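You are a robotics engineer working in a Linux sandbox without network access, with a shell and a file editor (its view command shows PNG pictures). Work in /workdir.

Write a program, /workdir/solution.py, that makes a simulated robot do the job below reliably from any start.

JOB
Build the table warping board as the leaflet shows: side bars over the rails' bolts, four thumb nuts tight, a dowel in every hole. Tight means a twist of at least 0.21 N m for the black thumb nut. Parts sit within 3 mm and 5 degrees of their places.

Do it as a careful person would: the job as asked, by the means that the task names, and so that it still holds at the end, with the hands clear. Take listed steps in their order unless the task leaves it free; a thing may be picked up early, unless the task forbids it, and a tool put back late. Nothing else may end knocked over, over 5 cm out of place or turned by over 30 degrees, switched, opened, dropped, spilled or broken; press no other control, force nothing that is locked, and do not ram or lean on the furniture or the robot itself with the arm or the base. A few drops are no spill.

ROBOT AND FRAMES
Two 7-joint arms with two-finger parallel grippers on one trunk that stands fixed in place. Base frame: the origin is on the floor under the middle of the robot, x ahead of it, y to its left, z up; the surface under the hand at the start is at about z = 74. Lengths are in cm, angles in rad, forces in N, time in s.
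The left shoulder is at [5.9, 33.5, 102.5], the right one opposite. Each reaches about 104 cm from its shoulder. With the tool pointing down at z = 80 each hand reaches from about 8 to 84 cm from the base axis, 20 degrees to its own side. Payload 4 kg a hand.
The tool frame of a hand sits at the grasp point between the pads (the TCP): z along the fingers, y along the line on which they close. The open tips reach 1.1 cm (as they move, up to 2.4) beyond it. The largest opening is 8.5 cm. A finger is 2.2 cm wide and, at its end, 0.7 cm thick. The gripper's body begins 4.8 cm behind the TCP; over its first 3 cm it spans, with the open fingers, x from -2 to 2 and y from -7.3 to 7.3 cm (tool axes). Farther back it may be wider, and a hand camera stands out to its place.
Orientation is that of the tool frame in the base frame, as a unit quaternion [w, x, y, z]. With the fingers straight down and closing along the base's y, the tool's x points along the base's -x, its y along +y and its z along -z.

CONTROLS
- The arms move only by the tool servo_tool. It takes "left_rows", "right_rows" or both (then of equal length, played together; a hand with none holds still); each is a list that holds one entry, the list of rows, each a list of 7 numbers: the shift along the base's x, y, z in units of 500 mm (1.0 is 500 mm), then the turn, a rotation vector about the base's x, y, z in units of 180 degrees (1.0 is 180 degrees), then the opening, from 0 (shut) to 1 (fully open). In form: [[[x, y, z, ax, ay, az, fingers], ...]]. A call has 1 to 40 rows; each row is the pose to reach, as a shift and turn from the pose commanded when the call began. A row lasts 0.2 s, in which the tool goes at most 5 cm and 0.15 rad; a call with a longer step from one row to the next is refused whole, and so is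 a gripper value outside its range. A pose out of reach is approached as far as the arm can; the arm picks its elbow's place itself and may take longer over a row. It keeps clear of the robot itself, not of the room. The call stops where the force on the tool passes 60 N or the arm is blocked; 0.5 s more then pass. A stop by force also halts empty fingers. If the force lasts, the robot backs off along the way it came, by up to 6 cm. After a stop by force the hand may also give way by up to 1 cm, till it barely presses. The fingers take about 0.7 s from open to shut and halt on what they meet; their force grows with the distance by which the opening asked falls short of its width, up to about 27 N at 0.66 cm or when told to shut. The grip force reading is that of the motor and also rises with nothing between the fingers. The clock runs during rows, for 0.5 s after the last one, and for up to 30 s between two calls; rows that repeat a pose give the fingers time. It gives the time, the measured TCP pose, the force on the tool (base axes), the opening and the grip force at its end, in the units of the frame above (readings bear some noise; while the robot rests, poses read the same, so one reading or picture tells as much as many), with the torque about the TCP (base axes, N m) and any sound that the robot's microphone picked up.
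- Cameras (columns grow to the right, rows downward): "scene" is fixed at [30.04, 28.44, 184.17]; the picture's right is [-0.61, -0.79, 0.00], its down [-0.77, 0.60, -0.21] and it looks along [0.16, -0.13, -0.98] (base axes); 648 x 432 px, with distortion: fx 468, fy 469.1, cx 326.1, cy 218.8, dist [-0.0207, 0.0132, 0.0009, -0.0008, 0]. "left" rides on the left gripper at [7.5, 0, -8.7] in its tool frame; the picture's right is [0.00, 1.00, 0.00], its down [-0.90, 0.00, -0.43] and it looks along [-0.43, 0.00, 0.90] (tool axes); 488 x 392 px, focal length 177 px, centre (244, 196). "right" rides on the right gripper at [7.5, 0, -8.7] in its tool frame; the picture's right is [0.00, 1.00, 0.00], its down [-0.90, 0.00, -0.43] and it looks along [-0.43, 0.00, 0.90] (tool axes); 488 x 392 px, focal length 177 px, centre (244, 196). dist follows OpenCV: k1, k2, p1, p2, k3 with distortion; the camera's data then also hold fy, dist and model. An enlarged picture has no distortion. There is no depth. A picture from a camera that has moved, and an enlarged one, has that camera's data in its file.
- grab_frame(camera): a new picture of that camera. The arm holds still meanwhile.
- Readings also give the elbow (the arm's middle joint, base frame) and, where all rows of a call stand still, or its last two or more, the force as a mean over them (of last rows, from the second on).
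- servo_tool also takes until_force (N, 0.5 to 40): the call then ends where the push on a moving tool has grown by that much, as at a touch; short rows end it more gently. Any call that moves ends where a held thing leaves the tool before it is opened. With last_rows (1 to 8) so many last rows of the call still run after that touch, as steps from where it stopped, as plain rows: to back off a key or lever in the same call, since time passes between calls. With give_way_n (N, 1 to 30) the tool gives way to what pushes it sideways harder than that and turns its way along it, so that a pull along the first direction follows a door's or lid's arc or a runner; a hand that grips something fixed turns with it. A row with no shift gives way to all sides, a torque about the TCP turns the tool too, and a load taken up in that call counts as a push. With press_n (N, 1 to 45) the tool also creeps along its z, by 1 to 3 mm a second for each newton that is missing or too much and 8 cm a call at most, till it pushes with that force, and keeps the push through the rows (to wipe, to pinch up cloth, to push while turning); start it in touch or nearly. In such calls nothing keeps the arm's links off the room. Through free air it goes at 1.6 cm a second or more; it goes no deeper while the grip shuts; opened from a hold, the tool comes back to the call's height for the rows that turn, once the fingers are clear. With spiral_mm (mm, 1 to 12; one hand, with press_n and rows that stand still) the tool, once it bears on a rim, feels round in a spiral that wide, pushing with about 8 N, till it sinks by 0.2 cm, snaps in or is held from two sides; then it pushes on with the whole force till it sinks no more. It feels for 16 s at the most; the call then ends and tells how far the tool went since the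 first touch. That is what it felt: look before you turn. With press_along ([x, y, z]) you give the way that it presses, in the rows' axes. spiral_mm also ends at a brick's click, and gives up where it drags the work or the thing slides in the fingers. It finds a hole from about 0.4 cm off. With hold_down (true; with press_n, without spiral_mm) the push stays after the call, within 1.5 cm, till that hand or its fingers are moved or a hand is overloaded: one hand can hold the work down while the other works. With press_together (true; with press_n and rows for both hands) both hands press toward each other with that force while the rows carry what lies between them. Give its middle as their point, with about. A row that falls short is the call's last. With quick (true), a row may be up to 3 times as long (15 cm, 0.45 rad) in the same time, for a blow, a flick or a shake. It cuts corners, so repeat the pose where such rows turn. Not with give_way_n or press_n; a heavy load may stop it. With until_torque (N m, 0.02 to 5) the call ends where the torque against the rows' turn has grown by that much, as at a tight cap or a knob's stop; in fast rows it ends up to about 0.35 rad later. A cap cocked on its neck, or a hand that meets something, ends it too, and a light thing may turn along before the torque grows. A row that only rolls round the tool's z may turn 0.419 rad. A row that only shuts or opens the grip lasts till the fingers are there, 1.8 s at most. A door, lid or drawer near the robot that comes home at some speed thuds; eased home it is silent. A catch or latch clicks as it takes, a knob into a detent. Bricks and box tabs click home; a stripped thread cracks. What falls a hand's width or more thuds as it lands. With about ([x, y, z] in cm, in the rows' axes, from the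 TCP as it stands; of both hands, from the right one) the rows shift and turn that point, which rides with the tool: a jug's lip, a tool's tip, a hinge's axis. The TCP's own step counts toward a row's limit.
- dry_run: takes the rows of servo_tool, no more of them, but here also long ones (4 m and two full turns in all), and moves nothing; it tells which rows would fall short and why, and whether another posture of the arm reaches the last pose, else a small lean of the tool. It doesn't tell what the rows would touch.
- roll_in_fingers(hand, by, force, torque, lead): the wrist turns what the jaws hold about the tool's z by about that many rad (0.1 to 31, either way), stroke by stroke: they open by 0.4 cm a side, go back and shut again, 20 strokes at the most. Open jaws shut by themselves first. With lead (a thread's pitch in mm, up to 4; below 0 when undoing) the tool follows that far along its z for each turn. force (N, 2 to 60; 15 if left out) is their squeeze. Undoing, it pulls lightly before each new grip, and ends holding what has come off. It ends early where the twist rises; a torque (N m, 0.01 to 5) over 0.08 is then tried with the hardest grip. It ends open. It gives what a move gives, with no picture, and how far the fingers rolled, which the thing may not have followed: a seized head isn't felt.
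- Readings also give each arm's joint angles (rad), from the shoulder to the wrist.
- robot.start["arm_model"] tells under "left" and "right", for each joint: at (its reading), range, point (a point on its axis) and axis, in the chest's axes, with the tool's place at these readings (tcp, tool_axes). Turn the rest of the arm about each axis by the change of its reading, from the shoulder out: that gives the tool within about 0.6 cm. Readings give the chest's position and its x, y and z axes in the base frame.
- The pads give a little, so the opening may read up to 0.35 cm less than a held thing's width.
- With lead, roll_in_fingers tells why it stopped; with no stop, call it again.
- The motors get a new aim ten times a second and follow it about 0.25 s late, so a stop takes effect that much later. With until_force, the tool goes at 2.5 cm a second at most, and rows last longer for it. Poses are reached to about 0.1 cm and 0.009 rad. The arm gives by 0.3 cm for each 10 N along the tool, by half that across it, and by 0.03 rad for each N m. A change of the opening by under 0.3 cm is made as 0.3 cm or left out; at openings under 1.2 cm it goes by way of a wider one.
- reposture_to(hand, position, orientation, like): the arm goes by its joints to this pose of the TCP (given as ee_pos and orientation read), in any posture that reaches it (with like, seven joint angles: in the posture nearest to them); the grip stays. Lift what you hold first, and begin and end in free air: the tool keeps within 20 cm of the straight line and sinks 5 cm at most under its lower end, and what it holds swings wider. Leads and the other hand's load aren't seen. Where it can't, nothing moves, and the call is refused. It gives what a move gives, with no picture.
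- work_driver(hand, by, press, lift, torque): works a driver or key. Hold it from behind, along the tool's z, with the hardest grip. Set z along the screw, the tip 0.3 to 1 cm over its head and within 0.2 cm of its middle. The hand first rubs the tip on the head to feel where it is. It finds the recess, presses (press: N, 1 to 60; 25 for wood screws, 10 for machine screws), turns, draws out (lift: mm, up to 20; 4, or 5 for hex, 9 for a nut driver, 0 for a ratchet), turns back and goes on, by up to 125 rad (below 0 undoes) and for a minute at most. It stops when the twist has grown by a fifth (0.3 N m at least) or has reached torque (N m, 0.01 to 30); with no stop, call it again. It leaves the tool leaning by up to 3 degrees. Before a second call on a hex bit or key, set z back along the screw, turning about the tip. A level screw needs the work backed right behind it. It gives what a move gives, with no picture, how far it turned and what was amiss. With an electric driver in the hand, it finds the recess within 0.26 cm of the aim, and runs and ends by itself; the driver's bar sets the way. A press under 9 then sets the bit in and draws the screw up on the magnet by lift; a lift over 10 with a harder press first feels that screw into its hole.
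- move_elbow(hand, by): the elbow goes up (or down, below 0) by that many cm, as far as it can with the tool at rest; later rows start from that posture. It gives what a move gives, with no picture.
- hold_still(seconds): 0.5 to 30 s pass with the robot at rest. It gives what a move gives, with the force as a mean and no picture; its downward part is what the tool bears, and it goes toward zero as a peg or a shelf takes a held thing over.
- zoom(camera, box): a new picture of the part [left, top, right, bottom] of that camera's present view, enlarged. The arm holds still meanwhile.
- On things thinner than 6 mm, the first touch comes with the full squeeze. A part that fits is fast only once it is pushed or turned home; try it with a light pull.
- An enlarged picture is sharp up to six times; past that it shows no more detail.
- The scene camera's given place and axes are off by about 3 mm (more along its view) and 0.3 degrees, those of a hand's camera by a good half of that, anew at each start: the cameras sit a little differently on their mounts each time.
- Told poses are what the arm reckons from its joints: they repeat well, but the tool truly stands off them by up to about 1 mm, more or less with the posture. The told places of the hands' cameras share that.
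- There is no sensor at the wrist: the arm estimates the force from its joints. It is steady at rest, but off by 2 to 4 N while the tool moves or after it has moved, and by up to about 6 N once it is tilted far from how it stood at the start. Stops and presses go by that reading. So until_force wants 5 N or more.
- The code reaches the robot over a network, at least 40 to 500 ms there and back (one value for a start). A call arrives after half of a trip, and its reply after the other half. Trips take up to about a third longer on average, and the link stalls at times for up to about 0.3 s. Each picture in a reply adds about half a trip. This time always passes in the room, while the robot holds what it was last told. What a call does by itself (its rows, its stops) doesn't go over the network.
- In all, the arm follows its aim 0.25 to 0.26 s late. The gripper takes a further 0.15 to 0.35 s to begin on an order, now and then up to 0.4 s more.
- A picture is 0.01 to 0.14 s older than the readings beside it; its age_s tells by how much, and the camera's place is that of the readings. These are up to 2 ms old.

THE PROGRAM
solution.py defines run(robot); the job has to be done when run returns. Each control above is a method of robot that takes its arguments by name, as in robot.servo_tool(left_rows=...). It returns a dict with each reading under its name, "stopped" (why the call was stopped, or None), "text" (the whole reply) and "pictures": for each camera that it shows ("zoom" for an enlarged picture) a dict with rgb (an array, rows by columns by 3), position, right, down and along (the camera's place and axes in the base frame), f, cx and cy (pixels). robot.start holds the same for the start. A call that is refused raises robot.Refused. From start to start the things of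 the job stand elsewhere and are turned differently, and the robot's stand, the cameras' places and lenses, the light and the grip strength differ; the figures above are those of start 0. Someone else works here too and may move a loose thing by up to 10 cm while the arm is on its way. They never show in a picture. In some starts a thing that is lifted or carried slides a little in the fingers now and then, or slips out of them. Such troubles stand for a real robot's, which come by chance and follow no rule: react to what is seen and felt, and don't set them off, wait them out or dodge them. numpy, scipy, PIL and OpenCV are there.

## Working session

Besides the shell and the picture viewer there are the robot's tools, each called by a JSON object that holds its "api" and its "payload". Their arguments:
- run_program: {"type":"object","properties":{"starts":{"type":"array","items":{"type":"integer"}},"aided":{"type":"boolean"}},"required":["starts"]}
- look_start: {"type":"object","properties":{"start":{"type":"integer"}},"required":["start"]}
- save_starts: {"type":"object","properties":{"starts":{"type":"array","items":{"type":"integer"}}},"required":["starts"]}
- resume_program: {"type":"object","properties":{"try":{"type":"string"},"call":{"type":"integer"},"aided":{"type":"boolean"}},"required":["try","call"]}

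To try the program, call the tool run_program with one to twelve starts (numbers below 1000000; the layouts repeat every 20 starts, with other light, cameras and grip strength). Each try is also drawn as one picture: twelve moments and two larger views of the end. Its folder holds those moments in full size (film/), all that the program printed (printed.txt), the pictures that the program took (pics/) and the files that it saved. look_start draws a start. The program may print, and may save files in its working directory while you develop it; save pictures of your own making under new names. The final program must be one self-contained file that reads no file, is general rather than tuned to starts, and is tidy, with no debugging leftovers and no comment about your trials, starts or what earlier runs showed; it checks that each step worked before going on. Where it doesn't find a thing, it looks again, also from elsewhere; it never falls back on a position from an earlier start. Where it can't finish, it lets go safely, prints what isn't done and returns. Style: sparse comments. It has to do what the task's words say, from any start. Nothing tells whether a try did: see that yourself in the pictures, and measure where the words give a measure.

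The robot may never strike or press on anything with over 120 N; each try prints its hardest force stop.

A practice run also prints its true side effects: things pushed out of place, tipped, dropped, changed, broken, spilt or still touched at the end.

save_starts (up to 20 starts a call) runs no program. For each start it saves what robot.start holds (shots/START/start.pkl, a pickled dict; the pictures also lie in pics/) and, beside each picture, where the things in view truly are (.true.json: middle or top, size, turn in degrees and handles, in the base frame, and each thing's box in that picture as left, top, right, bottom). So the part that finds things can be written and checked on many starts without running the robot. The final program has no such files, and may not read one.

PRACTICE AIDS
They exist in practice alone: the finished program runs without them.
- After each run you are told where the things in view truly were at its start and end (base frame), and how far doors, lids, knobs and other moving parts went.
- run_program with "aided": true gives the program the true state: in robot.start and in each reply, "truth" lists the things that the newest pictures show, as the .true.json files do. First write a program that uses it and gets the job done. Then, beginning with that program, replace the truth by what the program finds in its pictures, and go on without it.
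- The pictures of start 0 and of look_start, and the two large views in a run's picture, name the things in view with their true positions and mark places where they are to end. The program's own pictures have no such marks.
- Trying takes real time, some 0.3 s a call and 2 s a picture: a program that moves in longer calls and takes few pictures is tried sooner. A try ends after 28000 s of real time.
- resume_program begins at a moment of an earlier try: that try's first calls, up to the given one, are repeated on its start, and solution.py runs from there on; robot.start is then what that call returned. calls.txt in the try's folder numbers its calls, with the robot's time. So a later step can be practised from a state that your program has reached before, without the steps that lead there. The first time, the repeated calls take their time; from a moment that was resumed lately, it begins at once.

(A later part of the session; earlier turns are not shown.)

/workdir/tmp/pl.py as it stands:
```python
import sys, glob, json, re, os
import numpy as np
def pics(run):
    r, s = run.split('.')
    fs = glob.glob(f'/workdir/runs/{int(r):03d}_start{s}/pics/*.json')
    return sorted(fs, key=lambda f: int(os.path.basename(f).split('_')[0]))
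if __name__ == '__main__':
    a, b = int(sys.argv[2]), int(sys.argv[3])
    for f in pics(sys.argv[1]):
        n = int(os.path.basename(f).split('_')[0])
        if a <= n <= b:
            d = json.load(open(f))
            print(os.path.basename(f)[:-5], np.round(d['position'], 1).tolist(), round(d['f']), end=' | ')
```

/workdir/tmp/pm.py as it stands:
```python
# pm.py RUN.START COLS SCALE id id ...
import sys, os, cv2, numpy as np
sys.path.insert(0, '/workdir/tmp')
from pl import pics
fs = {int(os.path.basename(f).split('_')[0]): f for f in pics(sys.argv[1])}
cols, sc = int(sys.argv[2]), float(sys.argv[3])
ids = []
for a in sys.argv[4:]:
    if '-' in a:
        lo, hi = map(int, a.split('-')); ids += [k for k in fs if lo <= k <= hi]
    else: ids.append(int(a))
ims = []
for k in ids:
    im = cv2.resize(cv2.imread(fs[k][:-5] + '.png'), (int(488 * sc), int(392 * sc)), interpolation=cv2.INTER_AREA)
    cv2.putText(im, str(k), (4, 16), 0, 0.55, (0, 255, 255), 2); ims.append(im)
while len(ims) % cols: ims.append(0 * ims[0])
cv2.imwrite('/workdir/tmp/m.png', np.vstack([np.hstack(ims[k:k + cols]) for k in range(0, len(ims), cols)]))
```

View /workdir/tmp/e65a.png

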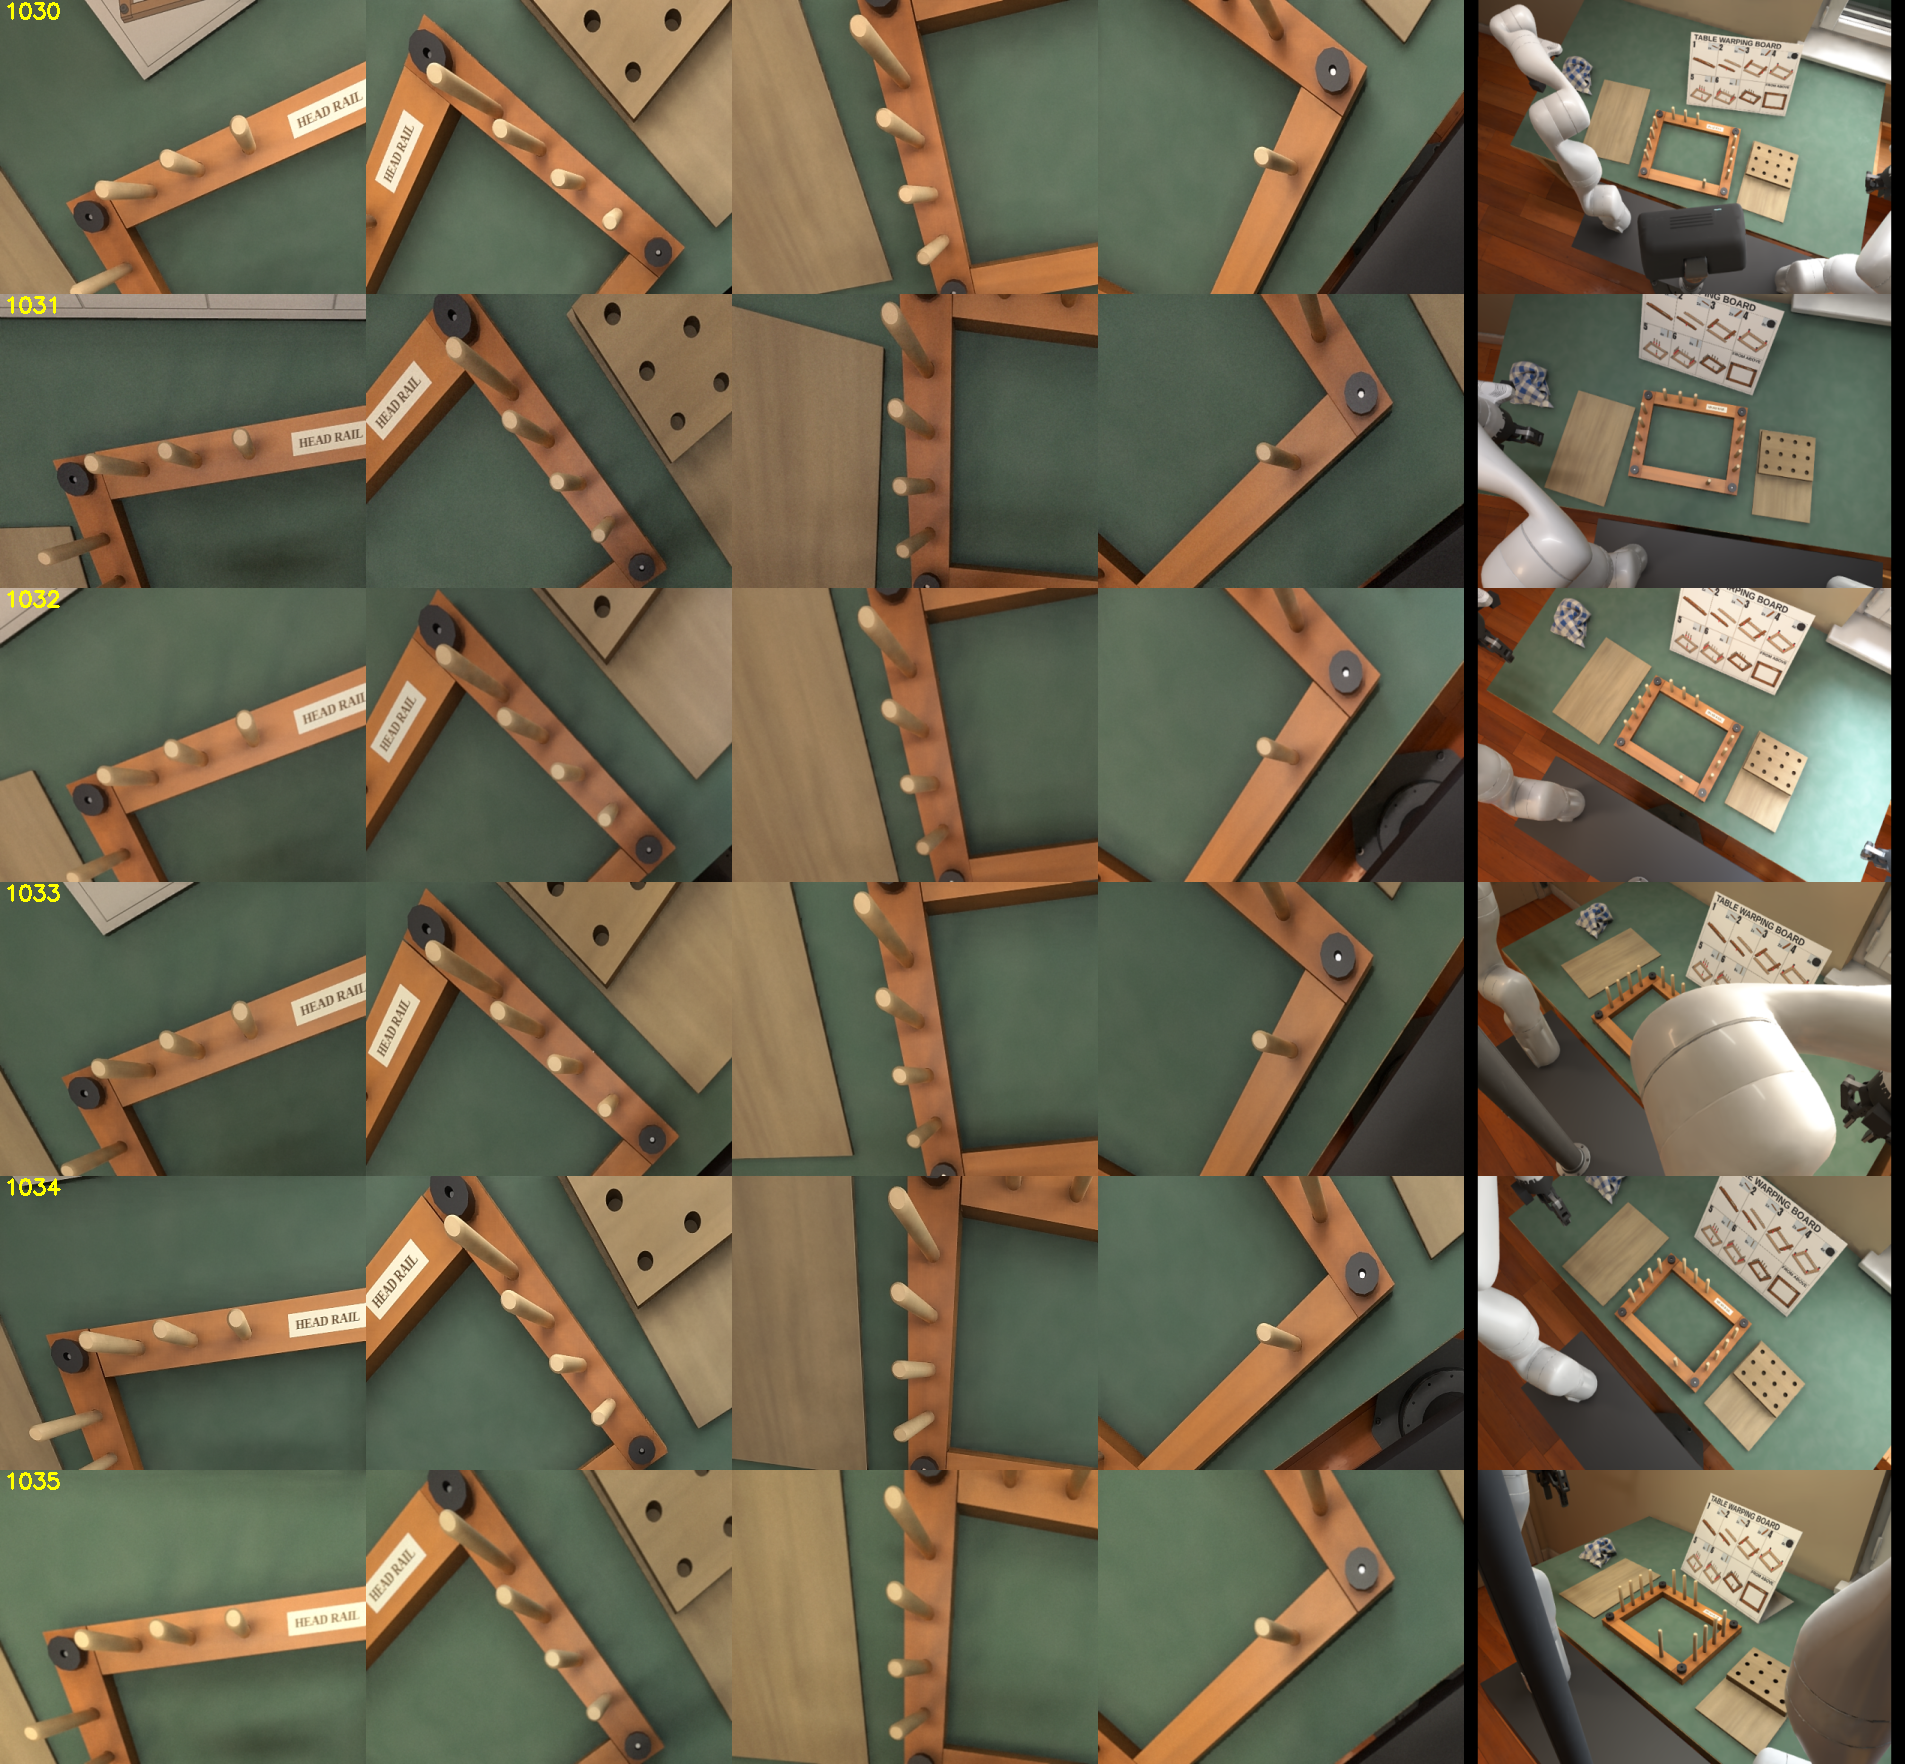

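View /workdir/tmp/e65b.png

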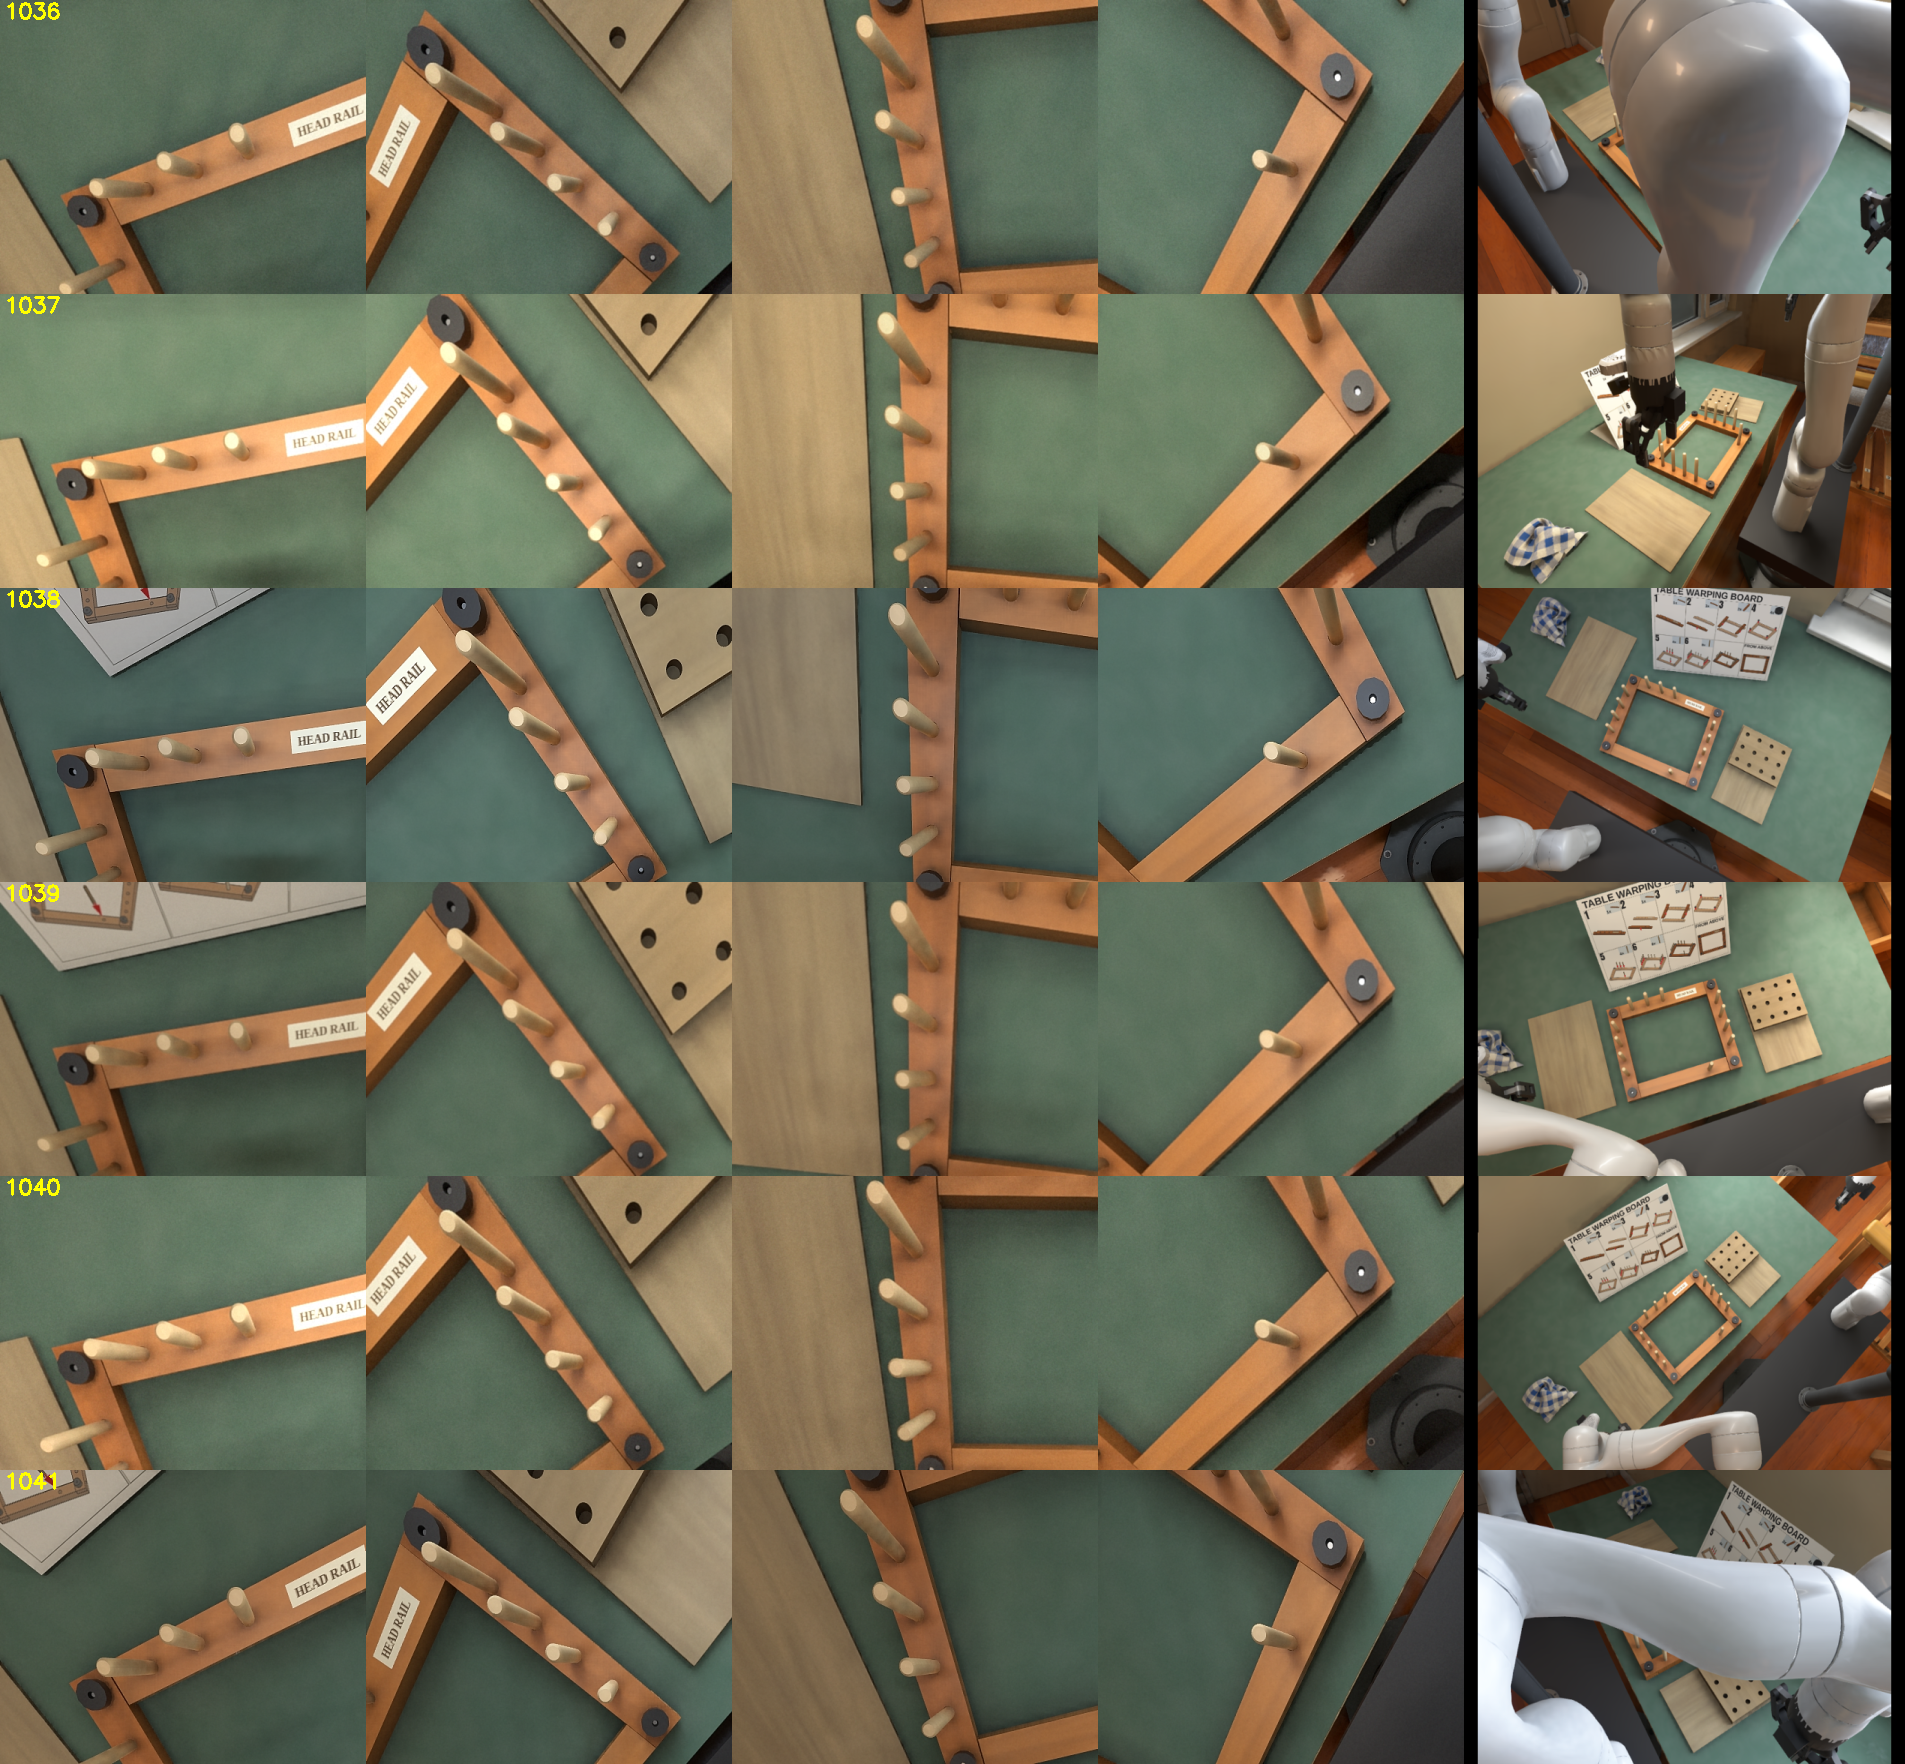

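```bash
cd /workdir; cmp solution.py bak/solution_065.py && echo same; cmp solution.py runs/065_start1030/solution.py && echo same-as-run; grep -n "#" solution.py; grep -n "^import\|^from\|open(\|truth\|pickle\|print(" solution.py; sed -n 1,14p solution.py; tail -32 solution.py; for s in 1034 1037 1039; do echo; echo $s; python3 tmp/pl.py 65.$s 0 200 | tr '|' '\n' | awk '{printf "%s(%s%s%s ", $1,$2,$3,$4}' | sed 's/_zoom//g; s/\[//g; s/\]/)/g; s/\.[0-9]//g'; done; echo; python3 tmp/pl.py 65.1032 150 470 | tr '|' '\n' | awk '{printf "%s(%s%s%s ", $1,$2,$3,$4}' | sed 's/_zoom//g; s/\[//g; s/\]/)/g; s/\.[0-9]//g'
```

```text
same
same-as-run
814:# A nut is a disc on a boss; its pose is that of the disc's free face, which is on top when it is upright.
867:    # The far side of the boss is as bright as the disc behind it.
931:# A dowel is given by its two ends; the second is the one that is gripped, GRASP_DEPTH in from it.
1090:# Places in the frame of the head rail; the bolts are listed in the order in which they get their nuts.
1621:# How far the fingertips go past the middle of a nut, and how far they are shifted upward along their width.
1623:# A nut let go at the first five of these tilts settles upright, at the next four on its edge, at the last upside down.
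1625:# The pitch is that of the hand against the nut, the gap that between the hand and other things.
1856:            # The hand gives a little toward its camera as it presses.
1902:            # A weak grip slips round a tight nut before the full twist is reached.
1937:            # The play in the joints may swallow a small shift.
2080:            # The fingers set a leaning dowel upright, so that it does not drag the rack along.
2111:            # The dowel shows best against the bare table inside the frame.
2:import functools
3:import itertools
4:from collections import namedtuple
6:import cv2
7:import numpy as np
8:from scipy import ndimage
9:from scipy.optimize import least_squares
10:from scipy.spatial.distance import cdist
11:from scipy.spatial.transform import Rotation
1260:                print(f"Trying again: {setback}.")
2300:            print(f"Not done: {', '.join(name for name, _ in steps[index:])} ({trouble}).")
2302:        print(f"Done: {name}.")
2307:            print(f"Not done: clearing the hands away ({trouble}).")
"""Builds the table warping board: rails, side bars, thumb nuts, dowels. Lengths in cm, angles in rad."""
import functools
import itertools
from collections import namedtuple

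import cv2
import numpy as np
from scipy import ndimage
from scipy.optimize import least_squares
from scipy.spatial.distance import cdist
from scipy.spatial.transform import Rotation

PI = np.pi
UP = np.array([0.0, 0.0, 1.0])

    def pick_up(self, arm, opening, pose, held):
        self.tried.append(pose)
        ends = Pose(pose[:3], tool_axes(pose[3:]))(held)
        arm.go(pose + [0, 0, 2.5, 0, 0, 0], CLEAR_HEIGHT, opening=opening, speed=12)
        found, shown = fit_dowel([arm.look(ends, 2.0)], ends, (0.1, 0.3, 0.1), (0.03, 0.005), arm.axes[:, 1])
        if shown[0] > 0.35:
            pose = pose + np.r_[(found - ends)[1] @ arm.axes[:, 1] * arm.axes[:, 1], 0, 0, 0]
        arm.go(pose + [0, 0, 1.5, 0, 0, 0], speed=5)
        if arm.lower(pose[2] - 0.1, speed=1.2) > 0.55:
            raise Trouble("something is in the way at the fallen dowel")
        held = self.grip(arm, ends)
        arm.rise(1.5, speed=4)
        return held


def run(robot):
    bench = Bench(robot)
    steps = (("the frame", FrameWork(bench).build), ("the thumb nuts", NutWork(bench).fit_all),
             ("the dowels", DowelWork(bench).fill_all))
    for index, (name, step) in enumerate(steps):
        try:
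            step()
        except Exception as trouble:
            print(f"Not done: {', '.join(name for name, _ in steps[index:])} ({trouble}).")
            break
        print(f"Done: {name}.")
    for step in (bench.let_go, bench.left.park, bench.right.park):
        try:
            step()
        except (Trouble, robot.Refused) as trouble:
            print(f"Not done: clearing the hands away ({trouble}).")

1034
000_left(40,26,114) 000_scene(20,0,181) 000_right(43,-17,108) 007_right(51,-20,116) 011_left(51,15,116) 013_left(51,45,116) 017(49,-18,113) 019(44,-27,113) 022(39,-14,113) 024(51,-7,113) 027(48,-17,113) 029(41,-5,113) 031(53,-5,113) 034(50,-15,113) 036(43,-3,113) 039(48,-7,116) 040(48,-7,116) 041(48,-7,116) 042(48,-7,116) 046(41,71,102) 048(46,69,110) 050(52,74,98) 053(40,63,102) 055(38,70,100) 058(35,72,101) 060(48,58,102) 063(46,61,100) 065(60,26,101) 068(60,25,101) 070(44,56,102) 073(52,49,89) 080(30,31,88) 093(46,25,112) 095(31,16,89) 101(31,16,88) 110(46,25,112) 113(42,64,102) 115(50,58,89) 123(51,9,90) 133(46,25,112) 135(41,71,102) 138(49,65,89) 146(41,71,101) 148(49,66,89) 154(49,41,90) 162(46,25,112) 164(44,2,101) 170(47,13,109) 172(41,6,101) 174(39,13,99) 176(36,15,101) 179(50,2,101) 181(48,5,99) 183(54,-4,113) 185(51,-14,113) 187(43,-2,113) 191(46,25,112) 194(48,-18,100) 196(38,-19,100) 197(38,-19,100) 200(48,-28,87) ( 
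1037
000_left(42,29,115) 000_scene(6,91,140) 000_right(35,-15,116) 007_right(51,-20,116) 011_left(51,15,116) 013_left(51,44,116) 017(49,-18,113) 019(44,-27,113) 022(39,-14,113) 024(54,-12,113) 026(49,-22,113) 029(43,-9,113) 031(50,-13,116) 032(50,-13,116) 033(50,-13,116) 034(50,-13,116) 038(44,66,101) 041(48,64,109) 043(55,69,98) 045(41,59,102) 048(40,65,99) 050(37,68,101) 053(48,52,101) 055(47,56,99) 058(60,22,101) 060(60,21,101) 062(43,53,101) 065(50,46,89) 075(38,51,101) 077(47,46,89) 084(30,14,88) 093(46,21,112) 096(43,60,101) 098(50,53,89) 106(50,5,90) 114(46,21,112) 116(43,66,101) 119(51,60,89) 125(49,37,90) 136(46,21,112) 138(30,13,88) 146(46,21,112) 149(43,-0,101) 154(47,9,109) 157(52,15,97) 159(41,3,101) 161(39,9,99) 163(35,11,101) 166(49,-1,101) 168(47,1,99) 170(56,-10,113) 172(52,-20,113) 174(46,-7,113) 178(46,21,112) 181(44,-20,100) 183(37,-15,100) 184(37,-15,100) 189(48,-21,90) 197(58,3,91) ( 
1039
000_left(34,17,115) 000_scene(15,25,184) 000_right(42,-21,114) 007_right(51,-20,116) 011_left(51,15,116) 013_left(51,44,116) 017(49,-18,113) 020(44,-27,113) 022(39,-14,113) 024(43,-12,116) 025(43,-12,116) 026(43,-12,116) 028(43,-12,116) 032(40,69,101) 034(44,67,110) 036(50,72,98) 039(38,61,102) 041(36,68,99) 044(33,70,101) 046(46,55,101) 049(44,59,100) 051(54,19,101) 054(54,19,101) 056(46,51,101) 060(47,12,89) 068(54,29,88) 081(60,21,101) 083(46,52,101) 086(53,45,89) 094(46,52,101) 096(54,46,89) 104(30,29,88) 118(46,21,112) 120(30,14,89) 126(30,13,88) 134(46,21,112) 136(30,13,89) 142(30,13,88) 152(46,21,112) 154(45,59,101) 156(52,53,89) 163(50,5,90) 173(46,21,112) 176(40,69,101) 178(47,62,89) 184(50,37,91) 195(46,21,112) 197(42,-0,101) ( 
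150(42,-10,101) 155(47,-1,109) 157(53,4,97) 159(40,-6,101) 162(39,0,99) 164(36,2,101) 166(48,-12,101) 168(46,-9,99) 171(56,-20,113) 173(50,-29,113) 175(46,-15,113) 179(46,11,112) 184(49,-33,100) 186(42,-28,100) 187(42,-28,100) 189(51,-42,87) 197(60,-1,88) 203(62,-0,87) 207(56,-3,102) 209(49,0,102) 241(56,-3,102) 243(49,0,102) 248(46,11,112) 250(46,11,112) 254(40,-34,100) 256(33,-29,100) 257(33,-29,100) 259(45,-35,88) 262(42,-34,116) 263(42,-34,116) 264(42,-34,116) 265(42,-34,116) 270(46,11,112) 274(40,-34,99) 276(32,-34,100) 278(30,-41,100) 279(30,-41,100) 281(38,-30,87) 288(35,0,88) 293(36,2,87) 297(31,-3,102) 299(23,-4,102) 329(31,-3,102) 331(22,-4,102) 335(46,11,112) 337(36,-13,100) 339(35,-4,100) 340(35,-4,100) 342(39,-18,89) 350(60,26,90) 354(62,26,88) 358(57,26,102) 360(49,32,102) 389(57,26,102) 391(49,32,102) 393(46,11,112) 397(33,-24,100) 399(26,-19,100) 400(26,-19,100) 402(38,-23,89) 411(33,32,90) 418(33,34,88) 422(31,29,102) 424(23,27,102) 452(31,29,102) 454(23,27,102) 459(46,11,112) 463(56,-20,113) 465(50,-28,113) 467(47,-15,113) ( 
```

```bash
cd /workdir && python3 tmp/pm.py 65.1034 4 0.6 135 138 146 148 && cp tmp/m.png tmp/r1.png; python3 tmp/pm.py 65.1037 4 0.6 62 65 75 77 && cp tmp/m.png tmp/r2.png; python3 tmp/pm.py 65.1039 4 0.6 83 86 94 96 && cp tmp/m.png tmp/r3.png; python3 tmp/pm.py 65.1032 4 0.6 254 257 259 262 && cp tmp/m.png tmp/r4.png; python3 -c "
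import cv2,numpy as np
cv2.imwrite('tmp/m.png',np.vstack([cv2.imread(f'tmp/r{k}.png') for k in (1,2,3,4)]))"
```

```text
(no output)
```

View /workdir/tmp/m.png

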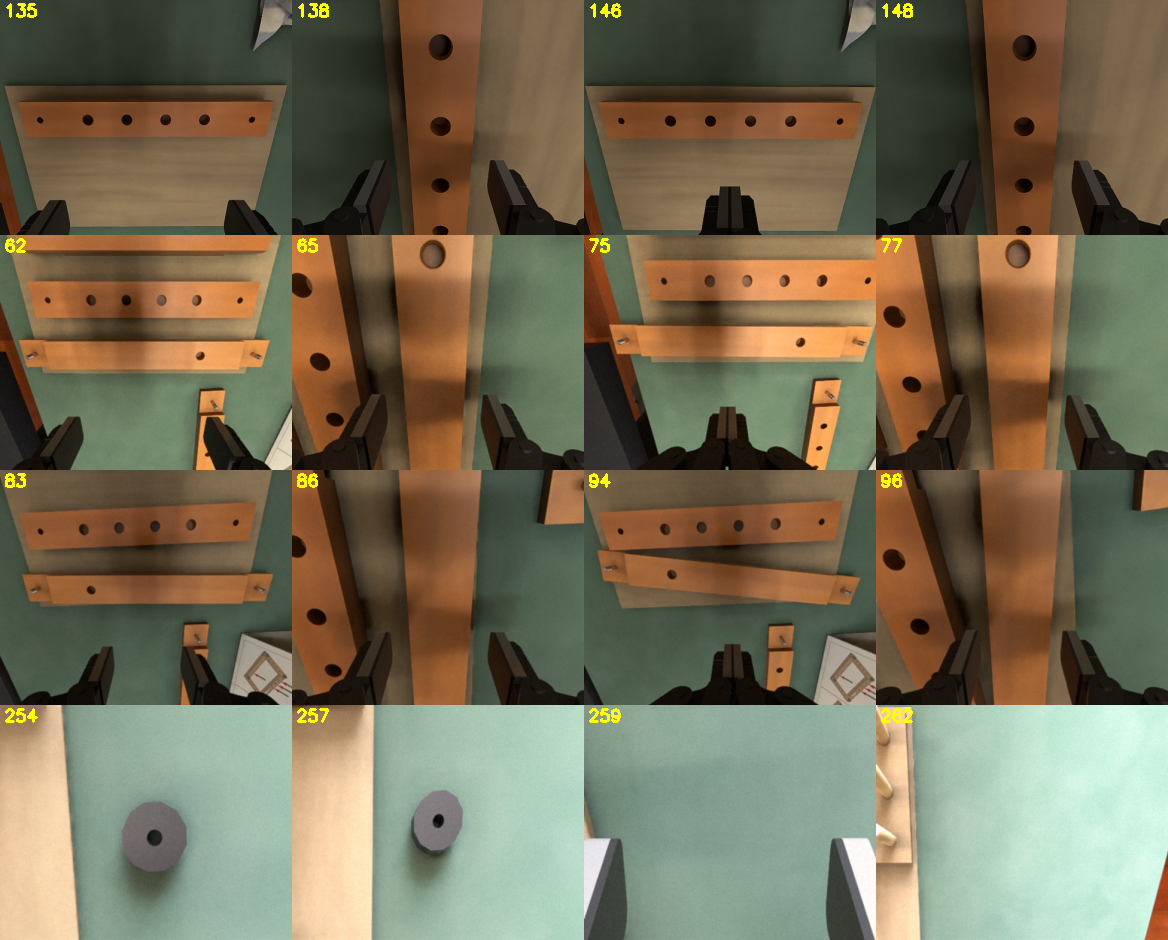

